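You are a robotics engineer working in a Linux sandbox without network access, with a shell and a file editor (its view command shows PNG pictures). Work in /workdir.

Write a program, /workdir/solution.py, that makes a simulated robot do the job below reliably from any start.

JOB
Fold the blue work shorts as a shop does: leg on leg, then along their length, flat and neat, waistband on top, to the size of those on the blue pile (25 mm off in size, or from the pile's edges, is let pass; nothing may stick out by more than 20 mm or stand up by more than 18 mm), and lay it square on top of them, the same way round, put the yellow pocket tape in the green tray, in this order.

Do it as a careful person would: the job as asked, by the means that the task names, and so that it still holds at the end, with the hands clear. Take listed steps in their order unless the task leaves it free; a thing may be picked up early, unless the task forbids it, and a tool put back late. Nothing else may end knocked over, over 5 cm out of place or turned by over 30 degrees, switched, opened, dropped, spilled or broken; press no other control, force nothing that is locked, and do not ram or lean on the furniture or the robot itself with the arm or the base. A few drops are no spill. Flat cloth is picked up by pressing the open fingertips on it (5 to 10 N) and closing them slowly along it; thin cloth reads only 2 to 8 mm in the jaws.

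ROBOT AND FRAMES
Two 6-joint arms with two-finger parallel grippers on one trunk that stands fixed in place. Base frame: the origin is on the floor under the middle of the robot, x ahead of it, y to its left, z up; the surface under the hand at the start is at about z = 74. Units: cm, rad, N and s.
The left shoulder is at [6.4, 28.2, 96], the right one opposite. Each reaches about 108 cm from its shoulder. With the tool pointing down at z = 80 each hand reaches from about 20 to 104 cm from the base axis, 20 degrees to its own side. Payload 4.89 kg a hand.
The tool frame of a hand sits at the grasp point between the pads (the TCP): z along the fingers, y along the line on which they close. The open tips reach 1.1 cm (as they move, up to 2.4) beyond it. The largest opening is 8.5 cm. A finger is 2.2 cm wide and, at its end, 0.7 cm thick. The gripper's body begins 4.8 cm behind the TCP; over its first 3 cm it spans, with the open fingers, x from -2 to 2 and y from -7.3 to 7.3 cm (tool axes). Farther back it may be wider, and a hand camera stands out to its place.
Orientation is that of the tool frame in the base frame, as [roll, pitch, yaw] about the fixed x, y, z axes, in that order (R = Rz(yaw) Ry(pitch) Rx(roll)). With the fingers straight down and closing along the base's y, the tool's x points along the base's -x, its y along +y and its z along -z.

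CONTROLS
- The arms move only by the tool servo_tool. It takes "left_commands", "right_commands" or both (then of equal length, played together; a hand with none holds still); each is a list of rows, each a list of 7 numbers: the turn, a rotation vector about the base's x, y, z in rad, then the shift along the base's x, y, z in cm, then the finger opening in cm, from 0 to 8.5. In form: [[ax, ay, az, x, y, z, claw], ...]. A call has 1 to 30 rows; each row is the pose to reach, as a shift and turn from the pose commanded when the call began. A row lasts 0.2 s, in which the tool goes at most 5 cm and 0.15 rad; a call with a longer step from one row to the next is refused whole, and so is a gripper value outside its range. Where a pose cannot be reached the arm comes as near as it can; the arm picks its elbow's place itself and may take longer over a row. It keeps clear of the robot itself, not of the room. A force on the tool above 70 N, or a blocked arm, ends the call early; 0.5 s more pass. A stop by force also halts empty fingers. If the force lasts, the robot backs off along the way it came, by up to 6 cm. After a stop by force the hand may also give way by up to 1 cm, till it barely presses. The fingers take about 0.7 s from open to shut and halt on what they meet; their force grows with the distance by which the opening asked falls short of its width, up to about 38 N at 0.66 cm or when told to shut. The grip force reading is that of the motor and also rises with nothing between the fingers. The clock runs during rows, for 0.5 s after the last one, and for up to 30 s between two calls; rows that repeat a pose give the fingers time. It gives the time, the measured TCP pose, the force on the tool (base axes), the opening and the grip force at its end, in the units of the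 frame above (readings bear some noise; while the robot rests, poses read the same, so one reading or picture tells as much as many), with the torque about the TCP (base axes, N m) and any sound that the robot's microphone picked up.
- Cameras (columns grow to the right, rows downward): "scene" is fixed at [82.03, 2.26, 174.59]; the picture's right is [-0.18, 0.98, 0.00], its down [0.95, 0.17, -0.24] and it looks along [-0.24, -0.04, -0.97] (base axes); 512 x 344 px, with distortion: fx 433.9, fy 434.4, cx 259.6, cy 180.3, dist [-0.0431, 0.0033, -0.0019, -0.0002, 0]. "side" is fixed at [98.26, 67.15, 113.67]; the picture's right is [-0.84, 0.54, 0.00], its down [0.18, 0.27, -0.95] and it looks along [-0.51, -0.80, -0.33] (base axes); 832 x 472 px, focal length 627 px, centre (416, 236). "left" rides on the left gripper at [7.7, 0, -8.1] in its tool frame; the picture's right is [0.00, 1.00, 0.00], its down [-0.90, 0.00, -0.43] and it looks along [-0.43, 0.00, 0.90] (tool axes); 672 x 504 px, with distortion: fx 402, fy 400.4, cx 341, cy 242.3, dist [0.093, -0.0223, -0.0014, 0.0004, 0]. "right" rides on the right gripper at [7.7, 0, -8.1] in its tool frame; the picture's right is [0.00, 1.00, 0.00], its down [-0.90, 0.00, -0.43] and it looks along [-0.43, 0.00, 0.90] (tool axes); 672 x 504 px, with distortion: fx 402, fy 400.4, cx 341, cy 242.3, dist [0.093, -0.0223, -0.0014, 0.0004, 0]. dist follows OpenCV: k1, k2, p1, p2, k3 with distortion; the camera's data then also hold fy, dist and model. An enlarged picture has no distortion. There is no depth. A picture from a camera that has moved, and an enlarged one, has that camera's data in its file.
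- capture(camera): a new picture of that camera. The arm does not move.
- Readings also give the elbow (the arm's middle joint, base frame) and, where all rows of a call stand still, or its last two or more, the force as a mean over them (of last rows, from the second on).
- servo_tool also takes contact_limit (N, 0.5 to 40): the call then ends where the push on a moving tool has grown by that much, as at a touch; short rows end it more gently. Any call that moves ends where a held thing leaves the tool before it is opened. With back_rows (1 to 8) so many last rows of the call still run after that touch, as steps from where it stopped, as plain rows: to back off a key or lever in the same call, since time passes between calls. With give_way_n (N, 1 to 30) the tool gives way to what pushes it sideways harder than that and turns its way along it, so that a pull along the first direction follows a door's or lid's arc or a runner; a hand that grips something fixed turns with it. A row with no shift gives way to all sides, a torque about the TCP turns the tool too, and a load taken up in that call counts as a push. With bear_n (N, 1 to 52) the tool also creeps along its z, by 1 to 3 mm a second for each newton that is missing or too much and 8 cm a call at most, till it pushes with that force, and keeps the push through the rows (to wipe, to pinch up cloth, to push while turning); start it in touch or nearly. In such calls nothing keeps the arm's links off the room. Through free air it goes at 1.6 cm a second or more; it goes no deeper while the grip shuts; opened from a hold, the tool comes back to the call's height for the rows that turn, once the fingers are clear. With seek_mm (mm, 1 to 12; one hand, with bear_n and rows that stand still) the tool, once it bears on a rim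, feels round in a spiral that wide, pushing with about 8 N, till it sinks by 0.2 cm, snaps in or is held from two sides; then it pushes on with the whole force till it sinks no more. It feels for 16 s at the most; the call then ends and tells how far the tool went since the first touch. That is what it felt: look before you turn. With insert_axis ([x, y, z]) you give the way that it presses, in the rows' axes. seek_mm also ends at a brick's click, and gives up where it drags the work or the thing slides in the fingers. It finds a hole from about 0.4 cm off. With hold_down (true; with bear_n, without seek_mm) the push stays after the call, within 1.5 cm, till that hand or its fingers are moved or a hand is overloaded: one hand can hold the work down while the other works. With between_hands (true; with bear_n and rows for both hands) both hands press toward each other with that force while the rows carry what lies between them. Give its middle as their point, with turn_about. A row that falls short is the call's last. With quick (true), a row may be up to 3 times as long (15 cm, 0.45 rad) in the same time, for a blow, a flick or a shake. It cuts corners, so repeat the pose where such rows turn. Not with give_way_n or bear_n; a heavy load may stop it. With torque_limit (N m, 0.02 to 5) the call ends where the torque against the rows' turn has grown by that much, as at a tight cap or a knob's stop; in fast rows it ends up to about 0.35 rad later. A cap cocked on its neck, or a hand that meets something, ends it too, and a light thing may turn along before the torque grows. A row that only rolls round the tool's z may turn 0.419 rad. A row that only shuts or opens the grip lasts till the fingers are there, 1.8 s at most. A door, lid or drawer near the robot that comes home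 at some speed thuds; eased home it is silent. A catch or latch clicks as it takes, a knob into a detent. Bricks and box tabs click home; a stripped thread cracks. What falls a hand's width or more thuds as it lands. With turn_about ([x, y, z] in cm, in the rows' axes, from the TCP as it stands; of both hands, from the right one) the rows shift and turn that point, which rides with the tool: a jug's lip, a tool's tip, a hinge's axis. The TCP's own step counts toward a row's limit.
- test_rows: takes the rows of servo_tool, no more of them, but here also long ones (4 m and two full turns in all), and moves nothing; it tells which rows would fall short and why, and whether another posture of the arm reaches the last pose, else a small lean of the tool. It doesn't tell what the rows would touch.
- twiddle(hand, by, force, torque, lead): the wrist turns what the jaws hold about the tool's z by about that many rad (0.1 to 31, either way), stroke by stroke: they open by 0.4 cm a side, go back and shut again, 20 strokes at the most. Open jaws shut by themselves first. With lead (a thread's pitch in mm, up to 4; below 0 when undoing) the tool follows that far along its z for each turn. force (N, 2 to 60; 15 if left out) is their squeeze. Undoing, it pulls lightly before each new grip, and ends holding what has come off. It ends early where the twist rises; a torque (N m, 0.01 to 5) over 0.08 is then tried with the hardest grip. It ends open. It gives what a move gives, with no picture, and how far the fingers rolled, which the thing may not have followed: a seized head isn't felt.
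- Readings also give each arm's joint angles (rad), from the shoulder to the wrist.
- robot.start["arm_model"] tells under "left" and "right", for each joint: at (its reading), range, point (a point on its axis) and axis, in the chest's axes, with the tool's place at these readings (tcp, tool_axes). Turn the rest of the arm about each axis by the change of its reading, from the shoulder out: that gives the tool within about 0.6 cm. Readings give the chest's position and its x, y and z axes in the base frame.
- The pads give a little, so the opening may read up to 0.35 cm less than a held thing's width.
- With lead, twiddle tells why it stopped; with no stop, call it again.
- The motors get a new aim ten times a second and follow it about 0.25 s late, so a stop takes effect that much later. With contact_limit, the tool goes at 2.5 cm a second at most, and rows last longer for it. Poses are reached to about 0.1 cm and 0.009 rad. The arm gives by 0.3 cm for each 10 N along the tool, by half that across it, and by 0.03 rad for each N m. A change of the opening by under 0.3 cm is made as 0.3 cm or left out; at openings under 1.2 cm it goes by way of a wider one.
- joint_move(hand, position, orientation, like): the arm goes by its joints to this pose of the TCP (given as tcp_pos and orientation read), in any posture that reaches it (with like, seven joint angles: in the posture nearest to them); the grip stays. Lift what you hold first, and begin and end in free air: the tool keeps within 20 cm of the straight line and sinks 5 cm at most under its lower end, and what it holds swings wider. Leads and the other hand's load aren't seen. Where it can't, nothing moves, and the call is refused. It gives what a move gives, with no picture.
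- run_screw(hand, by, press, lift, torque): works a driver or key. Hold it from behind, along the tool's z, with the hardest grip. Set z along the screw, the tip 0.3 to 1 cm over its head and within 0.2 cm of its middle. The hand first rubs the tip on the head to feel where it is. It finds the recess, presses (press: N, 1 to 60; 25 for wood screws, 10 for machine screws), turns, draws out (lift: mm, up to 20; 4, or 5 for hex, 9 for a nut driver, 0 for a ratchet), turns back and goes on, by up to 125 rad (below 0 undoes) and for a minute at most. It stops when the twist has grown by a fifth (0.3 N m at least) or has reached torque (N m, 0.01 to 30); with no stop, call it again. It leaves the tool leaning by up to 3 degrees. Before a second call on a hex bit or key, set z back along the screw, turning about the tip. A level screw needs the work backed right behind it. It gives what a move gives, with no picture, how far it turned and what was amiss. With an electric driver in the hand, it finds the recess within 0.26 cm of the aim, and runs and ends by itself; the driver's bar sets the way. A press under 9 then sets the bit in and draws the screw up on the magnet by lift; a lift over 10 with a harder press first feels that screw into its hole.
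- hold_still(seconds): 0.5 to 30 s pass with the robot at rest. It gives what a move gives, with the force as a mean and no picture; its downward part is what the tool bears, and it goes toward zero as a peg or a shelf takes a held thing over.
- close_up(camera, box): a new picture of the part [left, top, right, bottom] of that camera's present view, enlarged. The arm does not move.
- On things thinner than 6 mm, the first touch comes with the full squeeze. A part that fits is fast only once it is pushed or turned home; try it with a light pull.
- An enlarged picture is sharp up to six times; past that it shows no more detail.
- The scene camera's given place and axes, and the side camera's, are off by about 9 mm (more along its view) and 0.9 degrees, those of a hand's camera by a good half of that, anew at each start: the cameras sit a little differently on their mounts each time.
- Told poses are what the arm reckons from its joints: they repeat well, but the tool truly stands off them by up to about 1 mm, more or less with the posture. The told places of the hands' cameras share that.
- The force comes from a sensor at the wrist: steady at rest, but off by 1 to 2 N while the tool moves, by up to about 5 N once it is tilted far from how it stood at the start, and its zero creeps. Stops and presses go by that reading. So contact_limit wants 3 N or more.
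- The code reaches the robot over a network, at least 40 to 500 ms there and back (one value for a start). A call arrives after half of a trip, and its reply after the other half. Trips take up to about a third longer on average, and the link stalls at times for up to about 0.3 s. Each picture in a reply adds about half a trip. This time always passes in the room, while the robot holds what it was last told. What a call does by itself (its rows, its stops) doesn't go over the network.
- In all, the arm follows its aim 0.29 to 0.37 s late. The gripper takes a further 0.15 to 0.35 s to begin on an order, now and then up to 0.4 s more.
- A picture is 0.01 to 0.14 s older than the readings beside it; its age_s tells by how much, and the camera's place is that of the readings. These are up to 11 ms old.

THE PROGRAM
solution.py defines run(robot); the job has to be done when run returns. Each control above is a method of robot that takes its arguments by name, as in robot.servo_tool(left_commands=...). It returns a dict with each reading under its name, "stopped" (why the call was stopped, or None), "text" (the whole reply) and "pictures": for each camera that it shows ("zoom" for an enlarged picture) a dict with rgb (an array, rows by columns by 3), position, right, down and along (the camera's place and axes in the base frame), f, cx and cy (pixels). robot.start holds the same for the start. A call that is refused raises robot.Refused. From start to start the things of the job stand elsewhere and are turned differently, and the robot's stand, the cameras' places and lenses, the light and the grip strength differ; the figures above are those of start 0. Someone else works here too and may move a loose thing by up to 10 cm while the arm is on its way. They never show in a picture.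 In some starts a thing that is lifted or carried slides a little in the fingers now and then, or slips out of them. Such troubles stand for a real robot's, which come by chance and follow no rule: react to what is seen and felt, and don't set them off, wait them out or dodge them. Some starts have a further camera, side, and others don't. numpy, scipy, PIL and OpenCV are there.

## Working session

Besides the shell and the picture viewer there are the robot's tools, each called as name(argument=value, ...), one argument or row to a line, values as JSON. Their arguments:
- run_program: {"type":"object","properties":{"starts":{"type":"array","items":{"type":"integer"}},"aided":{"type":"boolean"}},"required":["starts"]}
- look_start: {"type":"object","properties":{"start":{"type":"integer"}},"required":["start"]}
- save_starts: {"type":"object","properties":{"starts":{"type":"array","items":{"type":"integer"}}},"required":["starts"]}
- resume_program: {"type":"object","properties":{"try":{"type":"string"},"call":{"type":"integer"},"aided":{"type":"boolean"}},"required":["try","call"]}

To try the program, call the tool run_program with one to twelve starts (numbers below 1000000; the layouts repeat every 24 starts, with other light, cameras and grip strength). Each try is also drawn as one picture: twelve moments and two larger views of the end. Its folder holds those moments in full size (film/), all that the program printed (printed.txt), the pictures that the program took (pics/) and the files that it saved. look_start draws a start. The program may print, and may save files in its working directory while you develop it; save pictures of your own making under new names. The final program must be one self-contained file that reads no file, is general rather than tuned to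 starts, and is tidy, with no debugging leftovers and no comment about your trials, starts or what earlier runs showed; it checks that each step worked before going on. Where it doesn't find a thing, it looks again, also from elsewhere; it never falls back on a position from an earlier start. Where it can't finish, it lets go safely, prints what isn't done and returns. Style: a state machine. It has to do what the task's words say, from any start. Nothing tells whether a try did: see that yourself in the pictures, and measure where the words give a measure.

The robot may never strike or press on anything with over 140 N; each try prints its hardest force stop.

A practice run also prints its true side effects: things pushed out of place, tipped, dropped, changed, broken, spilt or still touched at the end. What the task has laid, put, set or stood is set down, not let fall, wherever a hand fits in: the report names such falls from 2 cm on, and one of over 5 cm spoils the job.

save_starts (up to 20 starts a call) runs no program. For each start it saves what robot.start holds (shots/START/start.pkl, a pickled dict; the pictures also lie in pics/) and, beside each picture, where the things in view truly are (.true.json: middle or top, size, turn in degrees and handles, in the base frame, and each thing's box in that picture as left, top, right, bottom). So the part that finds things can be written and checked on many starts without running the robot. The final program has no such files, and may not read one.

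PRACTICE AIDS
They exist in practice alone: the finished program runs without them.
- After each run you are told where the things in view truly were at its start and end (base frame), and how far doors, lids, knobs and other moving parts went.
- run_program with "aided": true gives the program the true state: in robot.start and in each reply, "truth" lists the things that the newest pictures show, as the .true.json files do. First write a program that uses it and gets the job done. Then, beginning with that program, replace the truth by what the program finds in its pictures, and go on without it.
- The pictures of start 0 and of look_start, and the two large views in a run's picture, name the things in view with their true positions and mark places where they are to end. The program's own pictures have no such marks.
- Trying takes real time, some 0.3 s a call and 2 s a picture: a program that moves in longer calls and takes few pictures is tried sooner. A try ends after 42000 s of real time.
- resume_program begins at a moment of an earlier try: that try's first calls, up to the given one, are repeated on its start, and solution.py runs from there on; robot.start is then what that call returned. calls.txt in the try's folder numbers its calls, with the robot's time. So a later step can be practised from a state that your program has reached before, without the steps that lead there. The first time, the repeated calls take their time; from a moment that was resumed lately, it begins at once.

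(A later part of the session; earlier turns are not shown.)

```bash
cd /workdir; sed -n 1,520p dev/job.py
```

```text
# ---------------------------------------------------------------- the table

class Scene:
    """What is known of the table and of the things on it, and where there is room."""

    def __init__(self, arm):
        self.arm = arm
        self.table = self.pile = self.tray = self.tape = None

    def take_stock(self, pics):
        """Tells whether the pictures show all the things."""
        self.pile = find_pile(pics, self.table)
        self.tray = first(find_tray(pic, self.table) for pic in pics[::-1])
        self.tape = first(find_tape(pic, self.table) for pic in pics[::-1])
        return all((self.pile, self.tray, self.tape))

    def pile_mask(self):
        return Grid.fill(self.pile.place(PILE_OUTLINE))

    def tray_mask(self):
        return Grid.fill(self.tray.place(TRAY_OUTLINE))

    def shorts(self, pics):
        views = [TopView(pic, TABLE_Z + 0.7, self.table.mask) for pic in pics]
        inside = self.table.clearance(Grid.XY)
        cloth = Grid.morph(cloth_in(views) & (inside > 0.5) & ~Grid.morph(self.pile_mask(), cv2.MORPH_DILATE, 2.0), cv2.MORPH_CLOSE, 0.5)
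        parts = Grid.blobs(np.where(inside < 2.5, Grid.morph(cloth, cv2.MORPH_OPEN, 1.25), Grid.morph(cloth, cv2.MORPH_OPEN, 0.5)), 100.0)
        return Shorts(views, parts[0]) if parts else None

    def loose_mask(self):
        return self.tray_mask() | (np.linalg.norm(Grid.XY - self.tape.origin, axis=2) < 3.5)

    def from_things(self, xy):
        """How far a point lies from the pile, the tray and the tape."""
        return float(Grid.outside(self.pile_mask() | self.loose_mask())(xy))

    def room_to_pinch(self, xy):
        return self.table.clearance(xy) > 2.0 and self.from_things(xy) > 4.5

    def tape_is_parked(self):
        return (self.tray.origin - self.tape.origin) @ self.table.across > 0.0

    def parking_place(self, shorts, hand):
        """Free table within reach of that hand and of the right one, as far to the pile's side as can be."""
        places = Grid.XY[::2, ::2].reshape(-1, 2)
        free = (self.table.clearance(places) > 6.0) & (Grid.outside(self.pile_mask() | self.tray_mask())(places) > 7.0)
        free &= shorts.outside(places) > 8.0
        for arm in (self.arm[hand], self.arm["right"]):
            free &= np.abs(np.linalg.norm(places - arm.base[:2], axis=1) - 60.0) < 29.0
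        return places[free][np.argmin(places[free] @ (self.table.across + 0.5 * self.table.inward))] if free.any() else None

    def tape_yaw(self, liked):
        """The heading nearest to the liked one at which the open fingers stay clear of the tray and the pile."""
        outside, xy = Grid.outside(self.pile_mask() | self.tray_mask()), self.tape.origin
        yaws = [liked] if outside(xy) < 0.0 else liked + np.array([0.0, 30.0, -30.0, 60.0, -60.0, 90.0])
        return max(yaws, key=lambda yaw: min(*outside(xy + np.outer((-4.7, 4.7), left_of(direction(yaw)))), 3.0))

    def best_frame(self, yaws, lies, sweeps, reaches, liking, overhang=-2.0):
        """The frame in which cloth lies on free table, sweeps over no thing and is within the hands' reach."""
        origins = Grid.XY[::8, ::8].reshape(-1, 2)
        origins = origins[(self.table.clearance(origins) > -overhang) & (origins[:, 0] < 106.0)]
        pile, loose = Grid.morph(self.pile_mask(), cv2.MORPH_DILATE, 2.5), Grid.morph(self.loose_mask(), cv2.MORPH_DILATE, 7.0)
        off_table, fragile = self.table.clearance(Grid.XY) < 1.0, np.where(loose, 2.0, 0.1 * pile)
        best = (np.inf,)
        for yaw in yaws:
            frame = Frame((0.0, 0.0), yaw)
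            cost = liking(origins, yaw) + 400.0 * Grid.read(fragile, origins[:, None] + frame.place(sweeps)).mean(1)
            for points, weight in lies:
                places = origins[:, None] + frame.place(points)
                cost += weight * Grid.read(off_table, places).mean(1) + 3.0 * max(weight, 40.0) * Grid.read(pile | loose, places).mean(1)
            for hand, point, limit, weight in reaches:
                over = np.linalg.norm(origins + frame.place(point) - self.arm[hand].base[:2], axis=1) - limit
                cost += weight * (np.maximum(over, 0.0) + 0.08 * np.maximum(over + 10.0, 0.0))
            best = min(best, (cost.min(), yaw, *origins[np.argmin(cost)]))
        return Frame(best[2:], best[1])

    def place_to_spread(self, by_hems=False):
        """At the middle of the edge that the hands hold, with the cloth ahead of it.

        Only shorts held by their hems may hang over the table's edge, as far as it takes to bring their seam within reach.
        """
        shape = patch((0.0, 44.0), (-1.0, 1.0), 9)
        shape[:, 1] *= np.interp(shape[:, 0], (0.0, 16.0, 44.0), (29.0, 28.0, 19.0))
        shape[:, 1] -= 0.0 if by_hems else np.interp(shape[:, 0], (0.0, 16.0, 44.0), (0.0, 5.0, 3.0))
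        held = shape[:, 0] < 6.0
        reaches = [(h, (0.0, -27.0 * SIDE[h]), 95.0, 3.0) for h in HANDS]
        far_hand = "left" if self.table.yaw > -20.0 else "right"
        reaches += [(OTHER[far_hand], (19.0, 0.0), 92.0, 4.0), (far_hand, (43.0, 0.0), 96.0, 4.0)] if by_hems else []

        def liking(origins, yaw):
            hanging = np.maximum(2.0 - self.table.clearance(origins), 0.0)
            return 0.2 * abs(yaw - self.table.yaw) + 0.05 * np.abs(origins[:, 1]) + 0.3 * np.maximum(44.0 - origins[:, 0], 0.0) + 0.6 * hanging

        return self.best_frame(self.table.yaw + np.arange(-15.0, 31.0, 5.0), [(shape[~held], 150.0), (shape[held], 16.0 if by_hems else 150.0)],
                               shape, reaches, liking, 6.0 if by_hems else -2.0)

    def place_to_double(self, waist_hand, droop):
        """At the waist's end of the fold, with the waist's hand on its own side of the other."""
        shape, side, trailing = along_outline(HALF_SHORTS, 3.0), SIDE[waist_hand], direction(90.0 + droop)
        hem = shape[:, 0] < -36.0

        def liking(origins, yaw):
            setting_out = origins + Frame((0.0, 0.0), yaw).place((-26.0, 2.0) + 50.0 * trailing)
            cramped = np.maximum(80.0 - origins[:, 0], 0.0) + 4.0 * np.maximum(origins[:, 1] - 0.45 * origins[:, 0], 0.0)
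            return 0.4 * abs(side * yaw - 5.0) + 0.15 * cramped + 1.5 * np.maximum(37.0 - setting_out[:, 0], 0.0)

        return self.best_frame(side * np.arange(0.0, 56.0, 5.0), [(patch((-32.0, -22.0), (0.0, 29.0), 6), 300.0), (shape[~hem], 100.0), (shape[hem], 35.0)],
                               np.vstack([shape + trail * trailing for trail in (0.0, 10.0, 20.0)]),
                               [(waist_hand, (0.0, 0.0), 100.0, 3.0), (OTHER[waist_hand], (-24.0, 2.0), 97.0, 3.0), ("right", (-27.0, 25.0), 94.0, 3.0)], liking)


# ---------------------------------------------------------------- handling

Pinch = namedtuple("Pinch", "cost yaw pose")


class Hands:
    """The handling steps that the job is made of."""

    CLEAR_Z = TABLE_Z + 14.0
    NEAREST = 34.0
    LEAST_GAP = -3.0

    def __init__(self, body):
        self.body, self.arm = body, body.arm
        self.twist = {h: -90.0 for h in HANDS}
        self.misses = 0

    @staticmethod
    def aside(hand):
        return Pose(np.array([44.0, 46.0 * SIDE[hand], 116.0]), DOWN, WIDE)

    def above(self, hand, pose, height):
        """The pose raised, and drawn in or out as far as the reach asks."""
        pos = pose.pos + height * UP
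        to_base = (self.arm[hand].base - pos)[:2]
        step = at(unit(to_base) * np.sign(np.linalg.norm(to_base) - 55.0), 0.0)
        for _ in range(12):
            if not self.arm[hand].reaches(pos, pose.rot):
                pos = pos + step
        return pose._replace(pos=pos)

    def travel(self, goals, move=None):
        """Free hands go to the goals clear of the table; an idle hand makes way."""
        move = move or self.body.move()
        for idle in set(HANDS) - set(goals) - set(self.holding()):
            if self.body.gap({**goals, idle: move.end(idle)}) < 8.0:
                goals = {**goals, idle: self.aside(idle)}
        ends = {h: move.end(h) for h in HANDS}
        apart = np.array([0.0, 7.0 if self.body.gap(ends) < 2.0 else 0.0, 0.0])
        low = {h: self.above(h, ends[h]._replace(pos=ends[h].pos + SIDE[h] * apart), self.CLEAR_Z - ends[h].pos[2])
               for h in goals if ends[h].pos[2] < self.CLEAR_Z - 2.0}
        if low:
            move.to(low, step=6.0)
        wound = {h: Pose(None, turn(move.end(h).rot[:, 2], -self.arm[h].roll(move.end(h))) @ move.end(h).rot) for h, goal in goals.items()
                 if abs(self.arm[h].roll(goal) - self.arm[h].roll(move.end(h))) > 140.0}
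        return (move.to(wound, step=12.0) if wound else move).to(goals, step=10.0)

    def look(self, goals):
        self.travel(goals).wait(goals, 1).run()
        return [self.body.capture(hand) for hand in goals]

    def look_at(self, places, distance):
        """Pictures of a place for each hand, taken together where the arms leave each other room."""
        goals = {h: self.body.viewpoint(h, xy, distance) for h, xy in places.items()}
        if len(goals) == 2 and self.body.gap(goals) < 0.0:
            return [self.look({h: goal})[0] for h, goal in goals.items()]
        return self.look(goals)

    def look_over(self, centre, distance):
        return self.look({h: self.body.viewpoint(h, centre + (0.0, 15.0 * SIDE[h]), distance, 0.0) for h in HANDS})

    # -- the tape

    def tape_pose(self, hand, xy, yaw, z):
        """Fingers round the tape, closing across the heading yaw."""
        arm, pos = self.arm[hand], at(xy, z)
        yaw = arm.azimuth(pos) + wrap(yaw - arm.azimuth(pos), 180.0)
        rots = (tool(yaw, tilt, arm.azimuth(pos)) for tilt in sorted(range(-20, 31, 5), key=abs))
        return first(Pose(pos, rot) for rot in rots if arm.reaches(pos, rot) and arm.reaches(at(xy, TAPE_GRIP_Z - 1.0), rot))

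    def take_tape(self, hand, xy, yaw):
        pose = self.tape_pose(hand, xy, yaw, TAPE_GRIP_Z)
        if not pose:
            raise Trouble("the tape is out of reach")
        move = self.travel({hand: self.above(hand, pose, 9.0)._replace(grip=WIDE), OTHER[hand]: self.aside(OTHER[hand])})
        move.to({hand: self.above(hand, pose, 4.5)}, step=3.0).run()
        self.body.move().to({hand: pose}, step=1.0).run(contact_limit=8.0)
        self.body.move().to({hand: Pose(grip=3.8)}).run()
        self.check_tape(hand)

    def has_tape(self, hand):
        return self.body.aim[hand].grip == 3.8 and self.body.opening(hand) > 4.3

    def check_tape(self, hand):
        if not self.has_tape(hand):
            raise Trouble("the tape is not in the fingers")

    def carry_tape(self, hand, corners_of_way, yaw, things):
        """Carries the tape just over the table, rising only over the things in its way, given as (mask, height)."""
        way = [self.body.pos(hand)[:2], *corners_of_way]
        route = np.vstack([line_between(p, q, 4.0)[1:] for p, q in zip(way, way[1:])])
        heights = np.max([np.clip(10.0 - Grid.outside(mask)(np.vstack([way[:1], route])), 1.4, height) for mask, height in things], axis=0)
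        move = self.body.move().shift([hand], heights[0] * UP, step=3.0)
        for xy, height in zip(route, heights[1:]):
            pose = self.tape_pose(hand, xy, yaw, TAPE_GRIP_Z + height)
            if not pose:
                raise Trouble("the tape's way is out of reach")
            move.to({hand: pose}, step=6.0)
        return move

    def set_tape_down(self, hand):
        """Lowers the tape till it touches, then opens."""
        for _ in range(3):
            self.body.move().to({hand: Pose(at(self.body.pos(hand), TAPE_GRIP_Z - 0.1))}, step=0.6).play(contact_limit=4.0)
            if self.body.pos(hand)[2] < TAPE_GRIP_Z + 0.6:
                break
        self.body.move().shift([hand], 0.1 * UP, grip=self.body.opening(hand) + 1.4).wait([hand], 3).shift([hand], 6.0 * UP, step=3.0).run()

    # -- pinching cloth

    def pinch_options(self, hand, xy, yaw, slack=0, height=0.0, opening=4.5, leans=(0,)):
        """Open fingertips on the cloth at xy, closing across the heading yaw or nearly so."""
        arm, options = self.arm[hand], []
        azimuth, reach = arm.azimuth(xy), finger_reach(opening)
        for change, least in product(range(-slack, slack + 1, 15), leans):
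            turned = azimuth + wrap(yaw + change - azimuth, 180.0)
            for tilt in range(least, 46, 5):
                sin, cos = np.sin(np.radians(tilt)), np.cos(np.radians(tilt))
                pose = Pose(at(xy - (reach - 1.0) * sin * direction(turned), TABLE_Z + height + 0.6 + reach * cos + 0.9 * abs(sin)),
                            tool(turned, tilt), opening)
                if arm.reaches(pose.pos, pose.rot):
                    options.append(Pinch(abs(tilt) + 0.4 * abs(change), turned, pose))
                    break
        return sorted(options, key=lambda option: option.cost)

    def pinch_pair(self, places, **manner):
        """The most upright pinches at two places and headings that leave room between the arms, with their cost."""
        options = [self.pinch_options(h, *places[h], **manner)[:7] for h in HANDS]
        rated = [(self.body.gap({"left": left.pose, "right": right.pose}), left, right) for left, right in product(*options)]
        return min(((left.cost + right.cost + 8.0 * max(-gap, 0.0), {"left": left, "right": right})
                    for gap, left, right in rated if gap > self.LEAST_GAP), key=lambda r: r[0], default=(np.inf, None))

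    def note_twist(self, pinches):
        """Notes how the pinching hands stand to the line between both hands."""
        left, right = (pinches[h].pose.tip if h in pinches else self.tips()[h] for h in HANDS)
        self.twist.update({h: pinch.yaw - heading(left - right) for h, pinch in pinches.items()})

    def pinch(self, pinches, ease=0.0, rows=6):
        """Pinches the cloth up; if a hand misses, the pinching hands let go again."""
        poses = {h: pinch.pose for h, pinch in pinches.items()}
        self.note_twist(pinches)
        self.misses += 1
        move = self.travel({h: self.above(h, pose, 11.0) for h, pose in poses.items()})
        move.to({h: self.above(h, pose, 2.5) for h, pose in poses.items()}, step=4.3).to(poses, rows=2).run()
        self.body.move().wait(poses, 3).wait(poses, rows, grip=0.0).wait(poses, 4).run(bear_n=7.0)
        middle = np.mean([pose.pos for pose in poses.values()], axis=0)
        self.body.move().to({h: self.above(h, pose._replace(pos=pose.pos + ease * unit(middle - pose.pos), grip=0.0), 4.0)
                             for h, pose in poses.items()}, step=2.0).run()
        if not set(poses) <= set(self.holding()):
            self.let_go(self.body.move().to({h: Pose(pose.pos + 0.5 * UP) for h, pose in poses.items()}), poses)
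            raise Trouble("a pinch missed the cloth")
        self.misses = 0

    def holding(self):
        return [h for h in HANDS if self.body.aim[h].grip == 0.0 and self.body.opening(h) > 0.09]

    def check_holds(self, hands=HANDS):
        if not set(hands) <= set(self.holding()):
            raise Trouble("the cloth slipped out")

    def let_go(self, move, hands, opening=3.0):
        """Opens, and draws the fingers back along themselves."""
        move.wait(hands, 2, grip=opening).wait(hands, 3)
        move.to({h: Pose(move.end(h).pos - 2.5 * move.end(h).rot[:, 2]) for h in hands}, step=2.5)
        drawn = {h: Pose(move.end(h).pos + 2.0 * (UP - move.end(h).rot[:, 2]), move.end(h).rot) for h in hands}
        both = len(drawn) == 2 and self.as_turned({h: pose.tip for h, pose in drawn.items()}, {h: pose.rot for h, pose in drawn.items()})
        move.to(both or {h: self.arm[h].leaning(pose.tip, pose.rot) or pose for h, pose in drawn.items()}).play()

    # -- carrying cloth

    def tips(self):
        return {h: Pose(self.body.pos(h), self.body.rot(h)).tip for h in HANDS}

    def span(self):
        return dist(*self.tips().values())

    def held_at(self, hand, tip, yaw, lean=np.eye(3)):
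        """The pose of a hand that holds cloth, turned with it as far as the wrist allows."""
        azimuth = self.arm[hand].azimuth(tip)
        return self.arm[hand].leaning(tip, lean @ tool(azimuth + np.clip(wrap(yaw - azimuth), -145.0, 145.0)))

    def held_near(self, hand, xy, height, yaw):
        """The goal of one hand that holds cloth at that height over xy, or as near to it as the arm reaches."""
        nearer = (mix(xy, self.arm[hand].base[:2], share) for share in np.arange(0.0, 0.5, 0.03))
        pose = first(self.held_at(hand, at(place, TABLE_Z + height), yaw) for place in nearer)
        if not pose:
            raise Trouble("the arm cannot hold the cloth there")
        return {hand: pose}

    def parted(self, poses_for):
        """The poses for the least angle by which the hands lean apart to leave room between the arms, or None if out of reach."""
        options = []
        for poses in map(poses_for, range(0, 31, 6)):
            if not all(poses.values()):
                break
            options.append((self.body.gap(poses), poses))
            if options[-1][0] > -1.5:
                break
        return max(options, key=lambda option: option[0], default=(0.0, None))[1]

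    def pair(self, tips, roll=0.0):
        """Both hands with their fingertips there and rolled ahead round the line between them."""
        line = unit(tips["left"] - tips["right"])
        slope = np.degrees(np.arcsin(line[2]))
        return self.parted(lambda apart: {h: self.held_at(h, tips[h], heading(line) + self.twist[h],
                                                          turn(-line, roll) @ turn(np.cross(line, UP), slope - SIDE[h] * apart)) for h in HANDS})

    def as_turned(self, tips, rots):
        """Both hands with their fingertips there and turned so, as nearly as reach and room allow."""
        axis = np.cross(tips["left"] - tips["right"], UP)
        return self.parted(lambda apart: {h: self.arm[h].leaning(tips[h], turn(axis, -SIDE[h] * apart) @ rots[h]) for h in HANDS})

    def abreast(self, frame, ahead, span, height, roll=0.0):
        return self.pair({h: at(frame.place((ahead, -SIDE[h] * span / 2)), TABLE_Z + height) for h in HANDS}, roll)

    def carry(self, goals, lift, step):
        """Lifts both hands and takes them to the goals with an easy start and stop, keeping the cloth between them taut."""
        if not goals:
            raise Trouble("the arms cannot hold the cloth there")
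        move, starts = self.body.move(), dict(self.body.aim)
        spins = {h: Rotation.from_matrix(goals[h].rot @ starts[h].rot.T).as_rotvec() for h in HANDS}
        middles = [(p["left"].tip + p["right"].tip) / 2 for p in (starts, goals)]
        lines = [p["left"].tip - p["right"].tip for p in (starts, goals)]
        rows = max(max((dist(starts[h].tip, goals[h].tip) + lift) / step, np.linalg.norm(spins[h]) / (0.035 * step)) for h in HANDS)
        for s in np.linspace(0.0, 1.0, int(1.5 * rows) + 3)[1:-1]:
            s = s * s * (3 - 2 * s)
            middle = (1 - s) ** 2 * middles[0] + 2 * s * (1 - s) * (middles[0] + lift * UP) + s ** 2 * middles[1]
            half = unit(mix(*lines, s ** 2)) * mix(*np.linalg.norm(lines, axis=1), s) / 2
            poses = self.as_turned({h: middle + SIDE[h] * half for h in HANDS},
                                   {h: Rotation.from_rotvec(s ** 2 * spins[h]).as_matrix() @ starts[h].rot for h in HANDS})
            if poses:
                move.to(poses, step=12.0)
        return move.to(goals, step=12.0)

    def upend(self, upper, slope):
        """Raises one hand over the other, till the line between them has that slope and points away from the robot, and then both."""
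        tips, lower, span = self.tips(), OTHER[upper], self.span()
        start = heading(tips[upper] - tips[lower])

        def poses(height, advance, end):
            share = min((height - 4.0) / 16.0, 1.0)
            angle, way = np.radians(slope * share), at(direction(mix(start, end, share)), 0.0)
            low = at(tips[lower], TABLE_Z + height) + advance * span * (1.0 - np.cos(angle)) * way
            return self.pair({lower: low, upper: low + span * (np.cos(angle) * way + np.sin(angle) * UP)})

        paths = ([poses(height, advance, end) for height in (*np.linspace(6.0, 20.0, 9), 24.5, 29.0, 33.0)]
                 for end, advance in product(SIDE[upper] * np.array([5.0, 25.0, 45.0]), (0.6, 0.3, 0.0, -0.3)))
        return self.follow(self.body.move(), first(path for path in paths if all(path) and min(map(self.body.gap, path)) > self.LEAST_GAP))

    def tighten(self, most):
        """Draws the hands apart till the cloth is taut; returns the span."""
        self.check_holds()
        tips = self.tips()
        half = unit(tips["left"] - tips["right"]) * max(most - self.span(), 1.0) / 2
        self.body.move().to({h: Pose(self.body.pos(h) + SIDE[h] * half) for h in HANDS}, step=1.0).play(contact_limit=4.0)
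        self.check_holds()
        return self.span()

    def drape(self, ends, drag, depth, run, roll=0.0):
        """Poses that lay hanging cloth down by drawing it along the heading drag till the fingertips are at ends.

        The hands go well ahead just as the hem touches down, so that it trails and does not tuck under.
        """
        way = at(direction(drag), 0.0)
        drop = {h: depth + ends[h] @ way - min(end @ way for end in ends.values()) for h in HANDS}
        sunk = np.array([-4.0, 0.0, 8.0, max(drop.values())])
        behind = np.array([run - depth - 4.0, run - depth, min(run - depth, 4.0), 0.0])
        gone = np.r_[0.0, np.cumsum(np.hypot(np.diff(sunk), np.diff(sunk - behind)))]
        stages = np.r_[0.0, np.linspace(gone[1], gone[-1], int(gone[-1] / 4.6) + 1)]
        path = []
        for down, lag in zip(np.interp(stages, gone, sunk), np.interp(stages, gone, behind)):
            rise = {h: max(drop[h] - down, 0.0) for h in HANDS}
            path.append(self.pair({h: ends[h] + (rise[h] + 1.5) * UP - (rise[h] + lag) * way for h in HANDS},
                                  roll * max(3.0 * down / sunk[-1] - 2.0, 0.0)))
        return path + [self.pair(ends, roll)]

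    def longest_drape(self, ends, drag, depth, longest, roll=0.0):
        """The drape with the longest run that the arms can make."""
        for run, share in product(np.arange(longest, depth / 2, -3.0), (1.0, 0.5)):
            path = self.drape(ends, drag, depth, run, share * roll)
            if all(path) and all(p.tip[0] > self.NEAREST for p in path[0].values()) and min(map(self.body.gap, path[::-2])) > self.LEAST_GAP:
                return path
        return None

    def follow(self, move, path, step=7.0):
        if not (path and all(path)):
            raise Trouble("the arms cannot lay the cloth there")
        for poses in path:
            move.to(poses, step=step)
        return move


# ---------------------------------------------------------------- the job

class State(Enum):
    SURVEY = auto()
    CALIBRATE = auto()
    PARK_TAPE = auto()
    INSPECT = auto()
    LIFT_HEAP = auto()
    TAKE_TAIL = auto()
    FREE_A_HAND = auto()
    REGRIP = auto()
    SPREAD = auto()
    LEG_ON_LEG = auto()
    LAY_DOUBLED = auto()
    CHECK_LEGS = auto()
    FOLD = auto()
    FLING = auto()
    STACK = auto()
    CHECK_STACK = auto()
    UNSTACK = auto()
    STOW_TAPE = auto()
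    CHECK_TAPE = auto()
    DONE = auto()
    GIVE_UP = auto()


Lay = namedtuple("Lay", "frame ends")
Lay.__doc__ = "How the hands last laid the shorts down: the frame points from the two ends they held to the free end."


class Job:
    """The state machine: each state is the method of its name and returns the next state."""

    MOST_VISITS = 20
    MOST_TROUBLES = 6
    MOST_STACKINGS = 2
    LOOKOUTS = ((46.0, 27.0, 128.0, 0.0, -12.0), (58.0, 27.0, 134.0, 0.0, 18.0), (50.0, 48.0, 130.0, 25.0, 10.0), (72.0, 20.0, 130.0, 0.0, 25.0))
    HEM_SPAN = 54.5
    UPENDED = 78.0
    LEANS = (-20, -10, 0, 10, 20, 30, 40)
    DROOP = 36.0
    SEAM_SHIFT = 0.3
    FOLD_AT = 26.8
    INSET = 2.5
    SWINGS = (((-1.0, 30.0), (-6.0, 30.0), (-13.0, 30.0), (-6.0, 31.0), (0.0, 29.0), (0.0, 19.0), (0.0, 9.0)),
              ((-1.5, 31.0), (-8.0, 31.0), (-17.0, 31.5), (-7.5, 33.0), (0.0, 31.0), (0.0, 20.0), (0.0, 8.0)),
              ((-1.5, 32.0), (-8.0, 32.0), (-17.0, 33.0), (-7.5, 34.0), (0.0, 27.0), (0.0, 15.0), (0.0, 8.0)))

    def __init__(self, robot):
        self.body = Body(robot)
        self.hands = Hands(self.body)
        self.scene = Scene(self.body.arm)
        self.visits = Counter()
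        self.undone = ["fold the shorts and lay them on the pile", "put the tape in the tray"]
        self.overview = []
        self.troubles = self.swings = 0
        self.by_hems = False
        self.where = self.shorts = self.lay = self.seam = self.waist_hand = self.drape = self.doubled = self.single_layer = self.pile_edge = None

    def run(self):
        state = State.SURVEY
        while state not in (State.DONE, State.GIVE_UP):
            self.visits[state] += 1
            try:
                state = self.step(state) if self.visits[state] <= self.MOST_VISITS else State.GIVE_UP
                self.troubles = 0
            except (Trouble, self.body.robot.Refused) as trouble:
                print(f"{state.name}: {trouble}")
                self.troubles += 1
                state = self.after_trouble(state)
        if state is State.GIVE_UP:
            self.put_down()
        for task in self.undone:
            print("Not done:", task)

    def step(self, state):
        return getattr(self, state.name.lower())()

    def after_trouble(self, state):
        held = self.hands.holding()
        if self.troubles > self.MOST_TROUBLES:
            return State.GIVE_UP
        if len(held) == 2:
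            if self.troubles > 2:
                return State.FREE_A_HAND
            return state if state in (State.LAY_DOUBLED, State.FLING, State.STACK) else State.SPREAD
        if held:
            return State.TAKE_TAIL
        if state in (State.SURVEY, State.CALIBRATE, State.PARK_TAPE, State.CHECK_STACK, State.UNSTACK, State.STOW_TAPE, State.CHECK_TAPE):
            return state
        return State.CHECK_LEGS if state in (State.CHECK_LEGS, State.FOLD) else State.INSPECT

    def free_a_hand(self):
        """Where the two hands cannot go on together, the one nearer to the robot lets go."""
        tips = self.hands.tips()
        hand = min(HANDS, key=lambda h: tips[h][0])
        self.body.move().wait([hand], 5, grip=4.0).run()
        self.body.move().shift([hand], np.array([-8.0, 8.0 * SIDE[hand], 4.0]), step=2.0).play()
        return State.TAKE_TAIL

    def put_down(self):
        """Sets down whatever the hands hold and raises them."""
        try:
            self.drop_tape()
            held = self.hands.holding()
            if held:
                self.body.move().to({h: Pose(at(self.body.pos(h), TABLE_Z + 8.0)) for h in held}, step=2.0).play(contact_limit=6.0)
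                self.hands.let_go(self.body.move(), held)
            self.hands.travel({h: Pose(np.array([46.0, 30.0 * SIDE[h], 115.0]), DOWN, WIDE) for h in HANDS}).play()
        except (Trouble, self.body.robot.Refused) as trouble:
            print("While letting go:", trouble)

    # -- finding the things

    def survey(self):
```

```bash
cd /workdir; sed -n 520,900p dev/job.py
```

```text
    def survey(self):
        pics, self.body.mounting = [], {}
        for x, y, z, yaw, tilt in self.LOOKOUTS:
            pics += self.hands.look({h: Pose(np.array([x, SIDE[h] * y, z]), tool(SIDE[h] * yaw, tilt), WIDE) for h in HANDS})
            if len(pics) > 2:
                self.scene.table = Table([TopView(pic) for pic in pics])
                self.shorts = self.scene.take_stock(pics) and self.scene.shorts(pics)
                if self.shorts:
                    self.overview, self.where = pics, self.shorts.middle
                    return State.CALIBRATE
        raise Trouble("not all the things are in view")

    def calibrate(self):
        """Each hand's camera sights one thing from several sides, which tells how it sits on its mount."""
        scene = self.scene
        things = sorted([(scene.tape, find_tape, TAPE_LABEL_Z), (scene.tray, find_tray, TRAY_MIDDLE_Z)], key=lambda t: -t[0].origin[1])
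        marks, pics = dict(zip(HANDS, things)), []
        for distance, swing in ((50.0, -55.0), (32.0, 55.0)):
            goals = {h: self.body.viewpoint(h, mark.origin, distance, self.body.arm[h].azimuth(mark.origin) + SIDE[h] * swing)
                     for h, (mark, _, _) in marks.items()}
            pics += self.hands.look(goals) if self.body.gap(goals) > 0.0 else [self.hands.look({h: goals[h]})[0] for h in HANDS]
        pics, errors = self.overview + pics, {}
        for hand, (_, find, z) in marks.items():
            seen = [(pic, find(pic, scene.table)) for pic in pics if pic["camera"] == hand]
            if seen[-1][1] and seen[-2][1]:
                error, miss = mounting_error([(pic, at(mark.origin, z)) for pic, mark in seen if mark])
                errors.update({hand: error} if miss < 0.5 else {})
        if len(errors) < 2 and self.visits[State.CALIBRATE] < 3:
            return State.SURVEY
        self.body.mounting = errors
        pics = [remounted(pic, errors.get(pic["camera"], np.zeros(6))) for pic in pics]
        scene.table = Table([TopView(pic) for pic in pics[:len(self.overview)]])
        return State.PARK_TAPE if scene.take_stock(pics) else State.SURVEY

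    def see_tape(self, hand):
        """Looks for the tape from close by, then from farther off, then all over the table."""
        table = self.scene.table
        for place, distance in ((self.scene.tape.origin, 34.0), (self.scene.tape.origin, 60.0),
                                (table.middle + 25.0 * table.across, 70.0), (table.middle - 25.0 * table.across, 70.0)):
            pic, = self.hands.look_at({hand: place}, distance)
            tape = find_tape(pic, table)
            if tape:
                self.scene.tape, self.scene.tray = tape, find_tray(pic, table) or self.scene.tray
                return tape.origin
        raise Trouble("the tape is not in view")

    def see_tray(self, hand):
        for distance in (36.0, 62.0):
            tray = find_tray(self.hands.look_at({hand: self.scene.tray.origin}, distance)[0], self.scene.table)
            if tray:
                self.scene.tray = tray
                return tray
        raise Trouble("the tray is not in view")

    # -- the tape

    def hand_for(self, *places):
        """The hand for which none of the places is very near or very far."""
        return min(HANDS, key=lambda h: max(abs(dist(place, self.body.arm[h].base[:2]) - 58.0) for place in places))

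    def drop_tape(self):
        for hand in filter(self.hands.has_tape, HANDS):
            self.hands.set_tape_down(hand)

    def park_tape(self):
        """Moves the tape out of the way of the shorts, to the far side of the tray; the left hand brings it to the right one."""
        scene = self.scene
        self.drop_tape()
        hand = "right" if dist(scene.tape.origin, self.body.arm["right"].base[:2]) < 90.0 else "left"
        place = scene.parking_place(self.shorts, hand)
        if place is None or scene.tape_is_parked() or dist(place, scene.tape.origin) < 4.0 or self.visits[State.PARK_TAPE] > 7:
            return State.INSPECT
        start = self.see_tape(hand)
        bend = mix(start + ((place - start) @ scene.table.inward) * scene.table.inward, place, 0.25)
        yaw = scene.tape_yaw(scene.table.yaw)
        self.hands.take_tape(hand, start, yaw)
        way = [bend, place] if scene.table.clearance(bend) > 4.0 else [place]
        self.hands.carry_tape(hand, way, yaw, [(scene.pile_mask() | scene.tray_mask(), 4.4), (self.shorts.mask, 10.0)]).run()
        self.hands.check_tape(hand)
        self.hands.set_tape_down(hand)
        scene.tape = Frame(place, 0.0)
        return State.PARK_TAPE

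    def stow_tape(self):
        scene = self.scene
        self.drop_tape()
        hand = self.hand_for(scene.tape.origin, scene.tray.origin)
        tray = self.see_tray(hand)
        self.hands.take_tape(hand, self.see_tape(hand), scene.tape_yaw(tray.yaw + 90.0))
        tray = scene.tray
        move = self.body.move().shift([hand], 4.2 * UP, step=2.5)
        goal = self.hands.tape_pose(hand, tray.origin, tray.yaw + 90.0, TAPE_GRIP_Z + 4.2)
        if not goal:
            raise Trouble("the tray is out of reach")
        move.to({hand: goal}, smooth=True).run()
        self.hands.check_tape(hand)
        self.hands.set_tape_down(hand)
        scene.tape = tray
        return State.CHECK_TAPE

    def check_tape(self):
        hand = self.hand_for(self.scene.tray.origin)
        along, across = np.abs(self.scene.tray.local(self.see_tape(hand)))
        if along > 4.5 or across > 1.8:
            return State.STOW_TAPE
        self.undone.remove("put the tape in the tray")
        return State.DONE

    # -- opening the shorts out

    def inspect(self):
        """Looks at how the shorts lie and chooses the next step."""
        scene, table = self.scene, self.scene.table
        for distance in (60.0, 66.0, 72.0):
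            pics = self.hands.look_over(self.where, distance)
            self.shorts = scene.shorts(pics)
            self.where = self.shorts.middle if self.shorts else table.middle + 15.0 * table.across
            if self.shorts and self.shorts.all_in_view(table):
                break
        if not self.shorts:
            return State.UNSTACK if self.visits[State.FLING] else State.SURVEY
        scene.tray = first(find_tray(pic, table) for pic in pics) or scene.tray
        tape = first(find_tape(pic, table) for pic in pics)
        if tape and dist(tape.origin, scene.tape.origin) > 4.0:
            scene.tape = tape
            return State.PARK_TAPE
        if not self.lay or self.shorts.area < 900.0:
            return State.LIFT_HEAP
        self.seam = seam, crotch = self.shorts.centre_seam(self.lay.frame)
        widths, slack = self.shorts.widths(seam), min(0.7 * (self.visits[State.SPREAD] - 2), 2.5)
        flat = abs(dist(seam.origin, crotch) - RISE + 0.3) < 2.0 and -2.8 - slack < widths.min() and widths.max() < 4.0 + slack
        return State.LEG_ON_LEG if flat else State.REGRIP

    def next_try(self, options):
        """The best option, or after pinches that missed one of the next best."""
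        return options[self.hands.misses % len(options)]

    def pinch(self, pinches, **manner):
        self.hands.pinch(pinches, **manner)
        self.lay = self.single_layer = None

    def lift_heap(self):
        """One hand lifts the heap by a corner at its near side, or badly doubled shorts where one half sticks out."""
        mask, inward = self.shorts.mask, self.scene.table.inward
        places = [(tip + 3.0 * way, way) for tip, way, angle in sorted(corners(mask, 5.0), key=lambda c: c[2] + 3.0 * c[0] @ inward)]
        places.append((Grid.XY.reshape(-1, 2)[np.argmax(Grid.depth(mask))], inward))
        if self.single_layer is not None:
            way = inward_at(mask, self.single_layer)
            places.insert(0, (self.single_layer + 1.5 * way, way))
        options = [{hand: pinch} for xy, way in places if self.scene.room_to_pinch(xy) for hand in HANDS if hand == "left" or xy[1] < -20.0
                   for pinch in self.hands.pinch_options(hand, xy, heading(way), 45)[:1]]
        if not options:
            return State.UNSTACK
        self.pinch(self.next_try(options))
        return State.TAKE_TAIL

    def take_tail(self):
        """The holding hand trails the shorts across the table, and the other pinches a corner of their far end."""
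        hands, holder = self.hands, first(self.hands.holding())
        if not holder:
            return State.INSPECT
        taker, side, frame, self.by_hems = OTHER[holder], SIDE[holder], self.scene.place_to_spread(), False
        frame = frame.moved((0.0, side * max(dist(frame.place((16.0, 0.0)), self.body.arm[taker].base[:2]) - 88.0, 0.0)))
        self.where = frame.place((16.0, 0.0))

        def hold(across, height):
            return hands.held_near(holder, frame.place((16.0, across * side)), height, frame.yaw)

        for across, height in ((-33.0, 24.6), (-22.0, 13.0)):
            tip = hands.tips()[holder]
            clear = max(tip[2] - TABLE_Z, 33.6 if self.scene.from_things(tip[:2]) > 12.0 else 58.0)
            move = hands.travel({taker: hands.aside(taker)}) if hands.tips()[taker][1] * side > -35.0 else self.body.move()
            move.to(hands.held_near(holder, tip[:2], clear, frame.yaw), step=6.0).to(hold(22.0, 61.8), step=6.0).wait([holder], 2)
            move.to(hold(across + 8.0, height), step=5.0).to(hold(across, height))
            hands.travel({taker: self.body.viewpoint(taker, frame.place((14.0, 4.0 * side)), 48.0)}, move).wait([taker], 1).run()
            hands.check_holds([holder])
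            pinch = self.tail_pinch(taker, frame)
            if pinch and hands.misses < 4:
                hands.pinch({taker: pinch})
                hands.twist = {holder: -90.0, taker: pinch.yaw - frame.yaw - 90.0}
                return State.SPREAD
        move = hands.travel({taker: hands.aside(taker)}).to(hold(-8.0, 40.0), step=6.0)
        hands.let_go(move.to(hold(-8.0, 2.0)), [holder])
        return State.INSPECT

    def tail_pinch(self, hand, frame):
        """A pinch at the near corner of the end that trails on the table, the farther inside the more have missed."""
        tail = self.scene.shorts([self.body.capture(hand)])
        if not tail:
            return None
        line = Grid.outline(tail.mask)
        end = line[np.argmax(frame.local(line) @ (-0.93, -0.37 * SIDE[hand]))]
        way = inward_at(tail.mask, end)
        places = filter(self.scene.room_to_pinch, (end + inset * way for inset in np.arange(2.5 + self.hands.misses, 9.0)))
        return first(pinch for xy in places for pinch in self.hands.pinch_options(hand, xy, heading(way), 45))

    def corner_pinches(self, tips, most_inset):
        """Pinches for both hands as near to two corners as room and reach allow, or None."""
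        def place(hand, tip):
            way = inward_at(self.shorts.mask, tip)
            spots = filter(self.scene.room_to_pinch, (tip + inset * way for inset in np.arange(3.0 + self.hands.misses % 3, most_inset + 0.1)))
            return first((xy, heading(way)) for xy in spots if self.hands.pinch_options(hand, xy, heading(way), 45))

        options = []
        for order in (tips, tips[::-1]):
            places, askew = {h: place(h, tip) for h, tip in zip(HANDS, order)}, abs(wrap(heading(order[0] - order[1]) - 90.0))
            if all(places.values()) and askew < 100.0:
                cost, pinches = self.hands.pinch_pair(places, slack=45)
                options.append((cost + askew, pinches))
        return min(options, key=lambda option: option[0], default=(0.0, None))[1]

    def regrip(self):
        """Takes the two corners that are most likely the outer ends of the hems."""
        shorts, (frame, ends) = self.shorts, self.lay
        outermost = [shorts.farthest(-SIDE[h] * frame.b) for h in HANDS]
        apex = shorts.farthest(frame.a)
        pairs = [[apex, corner] for corner in sorted(outermost, key=lambda corner: -dist(corner, apex))]
        self.by_hems = dist(*ends) > WAIST + 3.0 and shorts.notch(*ends) > 2.3
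        if dist(*ends) < WAIST + 3.0:
            pairs.insert(0, shorts.two_corners(frame, 0.8))
        elif self.by_hems:
            pairs.insert(0, outermost)
        pinches = first(self.corner_pinches(pair, 10.0) for pair in pairs if dist(*pair) > 25.0)
        if not pinches or self.visits[State.REGRIP] % 5 == 0:
            return State.LIFT_HEAP
        self.pinch(pinches, ease=1.0)
        return State.SPREAD

    def spread(self):
        """Both hands open the shorts to their natural width, swing them out and draw them back onto the table."""
        hands, table, frame = self.hands, self.scene.table, self.scene.place_to_spread(self.by_hems)
        height, self.where = 47.0 if self.by_hems else 42.0, frame.place((19.0, 0.0))
        farthest = first(ahead for ahead in np.arange(height + 5.0, -20.0, -1.0) if hands.abreast(frame, ahead + 2.0, self.HEM_SPAN, height)
                         and (frame.place((ahead, 0.0)) - table.middle) @ table.inward < table.half[0] - 4.0) or 0.0
        hands.carry(hands.abreast(frame, farthest - 24.0, min(hands.span(), self.HEM_SPAN - 3.0), height, 25.0), 10.0, 8.0).run()
        span = hands.tighten(self.HEM_SPAN + 1.5) - 1.5
        swung, touching = (farthest, height, 25.0), (farthest - 16.0, height - 14.0, 17.0)
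        stages = [*np.linspace((farthest - 24.0, height, 25.0), swung, 5)[1:], *np.linspace(swung, touching, 5)[1:],
                  *np.linspace(touching, (3.0, 3.1, 0.0), 9)[1:], (1.5, 2.0, 0.0), (0.0, 1.2, 0.0)]
        hands.follow(self.body.move(), list(filter(None, (hands.abreast(frame, ahead, span, level, roll) for ahead, level, roll in stages))), 7.5).run()
        hands.check_holds()
        overhang = max(1.0 - table.clearance(frame.origin), 0.0)
        self.lay = Lay(frame, [tip[:2] + overhang * frame.a for tip in hands.tips().values()])
        hands.let_go(self.body.move(), HANDS, 4.0)
        return State.INSPECT

    # -- folding

    def leg_on_leg(self):
        """Lifted by both ends of the centre seam, the shorts hang leg on leg."""
        hands = self.hands
        if self.seam:
            seam, notch = self.seam
            top, crotch = seam.place([(-1.7, self.SEAM_SHIFT), (3.2 - dist(seam.origin, notch), self.SEAM_SHIFT)])
        else:
            top, crotch = self.doubled.place([(-2.5, 2.4), (3.2 - RISE, 2.4)])
        yaw, span = heading(top - crotch), dist(top, crotch) + 0.3
        options = [(*hands.pinch_pair({h: (top, yaw + skew), OTHER[h]: (crotch, yaw - skew)}, leans=self.LEANS), h, skew) for h in HANDS for skew in (0.0, -15.0, 15.0)]
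        for _, pinches, waist_hand, _ in sorted((o for o in options if o[1]), key=lambda o: o[0] - 20.0 * SIDE[o[2]] + 2.0 * abs(o[3])):
            frame = self.scene.place_to_double(waist_hand, self.DROOP)
            ends = {waist_hand: at(frame.place((-3.2, 2.0)), TABLE_Z + 1.5), OTHER[waist_hand]: at(frame.place((-3.2 - span, 2.0)), TABLE_Z + 1.5)}
            hands.note_twist(pinches)
            path = hands.longest_drape(ends, frame.yaw + 90.0 - self.DROOP, 33.5, 50.0, 45.0 * SIDE[waist_hand])
            if path:
                self.pinch(pinches, rows=10)
                self.doubled, self.where, self.drape, self.waist_hand = frame, frame.place((-23.0, 14.0)), path, waist_hand
                return State.LAY_DOUBLED
        return State.REGRIP if self.lay else State.LIFT_HEAP

    def lay_doubled(self):
        """The shorts rise waist first, so that their legs fall free, and are then drawn out on their side."""
        hands = self.hands
        if hands.tips()[self.waist_hand][2] < TABLE_Z + 12.0:
            hands.upend(self.waist_hand, self.UPENDED).wait(HANDS, 3).run()
            hands.check_holds()
        hands.carry(self.drape[0], 8.0, 6.0).wait(HANDS, 3).run()
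        hands.check_holds()
        hands.follow(self.body.move(), self.drape[1:]).run()
        hands.check_holds()
        hands.let_go(self.body.move(), HANDS, 2.6)
        return State.CHECK_LEGS

    def check_legs(self):
        scene = self.scene
        pics = self.hands.look_at({"left": self.where, "right": scene.pile.place(PILE_SIZE / 2)}, 54.0)
        scene.pile = find_pile(pics[1:], scene.table) or find_pile(pics, scene.table) or scene.pile
        self.shorts = scene.shorts(pics[:1])
        if not self.shorts:
            return State.INSPECT
        self.doubled = self.shorts.doubled(self.doubled)
        shape = self.doubled.place(HALF_SHORTS)
        covered, (beyond, where) = self.shorts.covers(shape, scene.table, 2.5), self.shorts.beyond(shape)
        if covered > 0.97 and beyond < 2.6 + 0.2 * self.visits[State.LEG_ON_LEG]:
            return State.FOLD
        self.single_layer = where if beyond > 2.5 else None
        return self.lay_legs_again() if covered > 0.75 else State.INSPECT

    def lay_legs_again(self):
        """Doubled shorts are taken up by their fold once more; after that they are opened out anew."""
        if not self.seam:
            return State.INSPECT
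        self.seam = None
        return State.LEG_ON_LEG

    def fold(self):
        """Lifted by both ends of the line across them, the doubled shorts hang folded along their length."""
        frame = self.doubled
        width = 10.0 + self.shorts.edge(frame.place((-self.FOLD_AT, 10.0)), frame.b, 25.0)
        _, pinches = self.hands.pinch_pair({h: (frame.place((-self.FOLD_AT, b)), frame.yaw + 90.0) for h, b in zip(HANDS, (self.INSET, width - self.INSET))},
                                           height=0.3, opening=6.0, leans=self.LEANS)
        if not pinches:
            return self.lay_legs_again()
        self.pinch(pinches, rows=10)
        self.pile_edge, self.swings = far_edge(self.body.capture("scene"), self.scene.pile, self.scene.table), 0
        return State.FLING

    def over_pile(self, ahead, height, span, roll=0.0, lead=0.0):
        """Both hands hold the fold that far over the pile, the right one ahead by lead."""
        pile = self.scene.pile
        places = (ahead, self.INSET + 0.4), (ahead + lead, self.INSET + 0.4 + np.sqrt(span ** 2 - lead ** 2))
        tips = {h: at(pile.place(ab), PILE_TOP + height) for h, ab in zip(HANDS, places)}
        return first(self.hands.pair(tips, share * roll) for share in (1.0, 0.7, 0.4, 0.0))

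    def swing(self, reach, span):
        """Poses that swing the hanging shorts back and then out, and bring the hands down that far over the pile."""
        starts = list(filter(None, (self.over_pile(2.5, 19.0, span, roll, 2.0) for roll in (30.0, 15.0, 0.0))))
        shifts = np.array([at((reach - 2.5 + ahead) * self.scene.pile.a, height - 19.0) for ahead, height in self.SWINGS[self.swings % len(self.SWINGS)]])
        paths = [first(self.body.arm[h].leaning_path(start[h].tip + shifts, start[h].rot, 0.8) for start in starts) for h in HANDS]
        return [dict(zip(HANDS, poses)) for poses in zip(*paths)] if all(paths) else None

    def fling(self):
        """A short swing lays the waistband beyond the pile; a first pull back shows whether it lies stretched out."""
        hands, span, pile, table = self.hands, self.hands.span(), self.scene.pile, self.scene.table
        reach = first(ahead for ahead in np.arange(20.0, 5.0, -1.0) if (ahead <= 16.0 or table.clearance(pile.place((ahead + 19.0, 0.0))) > 0.0)
                      and self.swing(ahead, span))
        if not reach:
            raise Trouble("the pile is out of reach")
        swing, pause = self.swing(reach, span), min(reach - 3.0, 9.0)
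        self.where = pile.place((13.0, -15.0))
        self.swings += 1
        hands.carry(swing[0], 30.0, 5.0).wait(HANDS, 5).run()
        hands.check_holds()
        hands.follow(self.body.move(), swing[1:], 14.9).run()
        drawn = [self.over_pile(mix(reach - 2.0, pause, s), mix(7.5, 3.5, s), span, mix(30.0, 42.0, s), mix(2.0, 0.7, s)) for s in np.linspace(0.0, 1.0, 4)]
        hands.follow(self.body.move(), list(filter(None, drawn)), 5.0).run()
        hands.check_holds()
        gains = far_edge(self.body.capture("scene"), pile, table) - self.pile_edge
        tucked_under = np.sum(gains < min(3.3, reach - 9.0)) > 2
        return State.FLING if tucked_under and self.swings < 2 * len(self.SWINGS) else State.STACK

    def stack(self):
        """Draws the shorts back till they lie square on the pile."""
        hands, span = self.hands, self.hands.span()
        hands.follow(self.body.move(), [self.over_pile(4.0, 2.6, span, 47.0), self.over_pile(2.5, 2.3, span, 50.0), self.over_pile(2.5, 1.3, span, 50.0)], 3.0).run()
        hands.check_holds()
        hands.let_go(self.body.move(), HANDS, 2.6)
        return State.CHECK_STACK

    def check_stack(self):
        scene = self.scene
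        view = self.body.viewpoint("right", scene.pile.place(PILE_SIZE / 2), 47.0 + 3.0 * (self.visits[State.CHECK_STACK] % 3))
        self.hands.travel({"left": self.hands.aside("left"), "right": view}).wait(HANDS, 1).run()
        fault = stack_fault(self.body.capture("right"), scene.pile, scene.table)
        if fault:
            print("CHECK_STACK:", fault)
            return State.UNSTACK if self.visits[State.STACK] < self.MOST_STACKINGS else State.STOW_TAPE
        self.undone.pop(0)
        return State.STOW_TAPE

    def unstack(self):
        """Takes badly laid shorts off the pile again."""
        pile = self.scene.pile
        self.pinch(self.next_try([{"right": pinch} for ab in ((24.0, 3.0), (12.0, 12.0), (5.0, 5.0), (5.0, 20.0), (15.0, 24.0))
                                  for pinch in self.hands.pinch_options("right", pile.place(ab), pile.yaw, 45, PILE_TOP - TABLE_Z + 0.6)[:1]]))
        return State.TAKE_TAIL


def run(robot):
    Job(robot).run()
```

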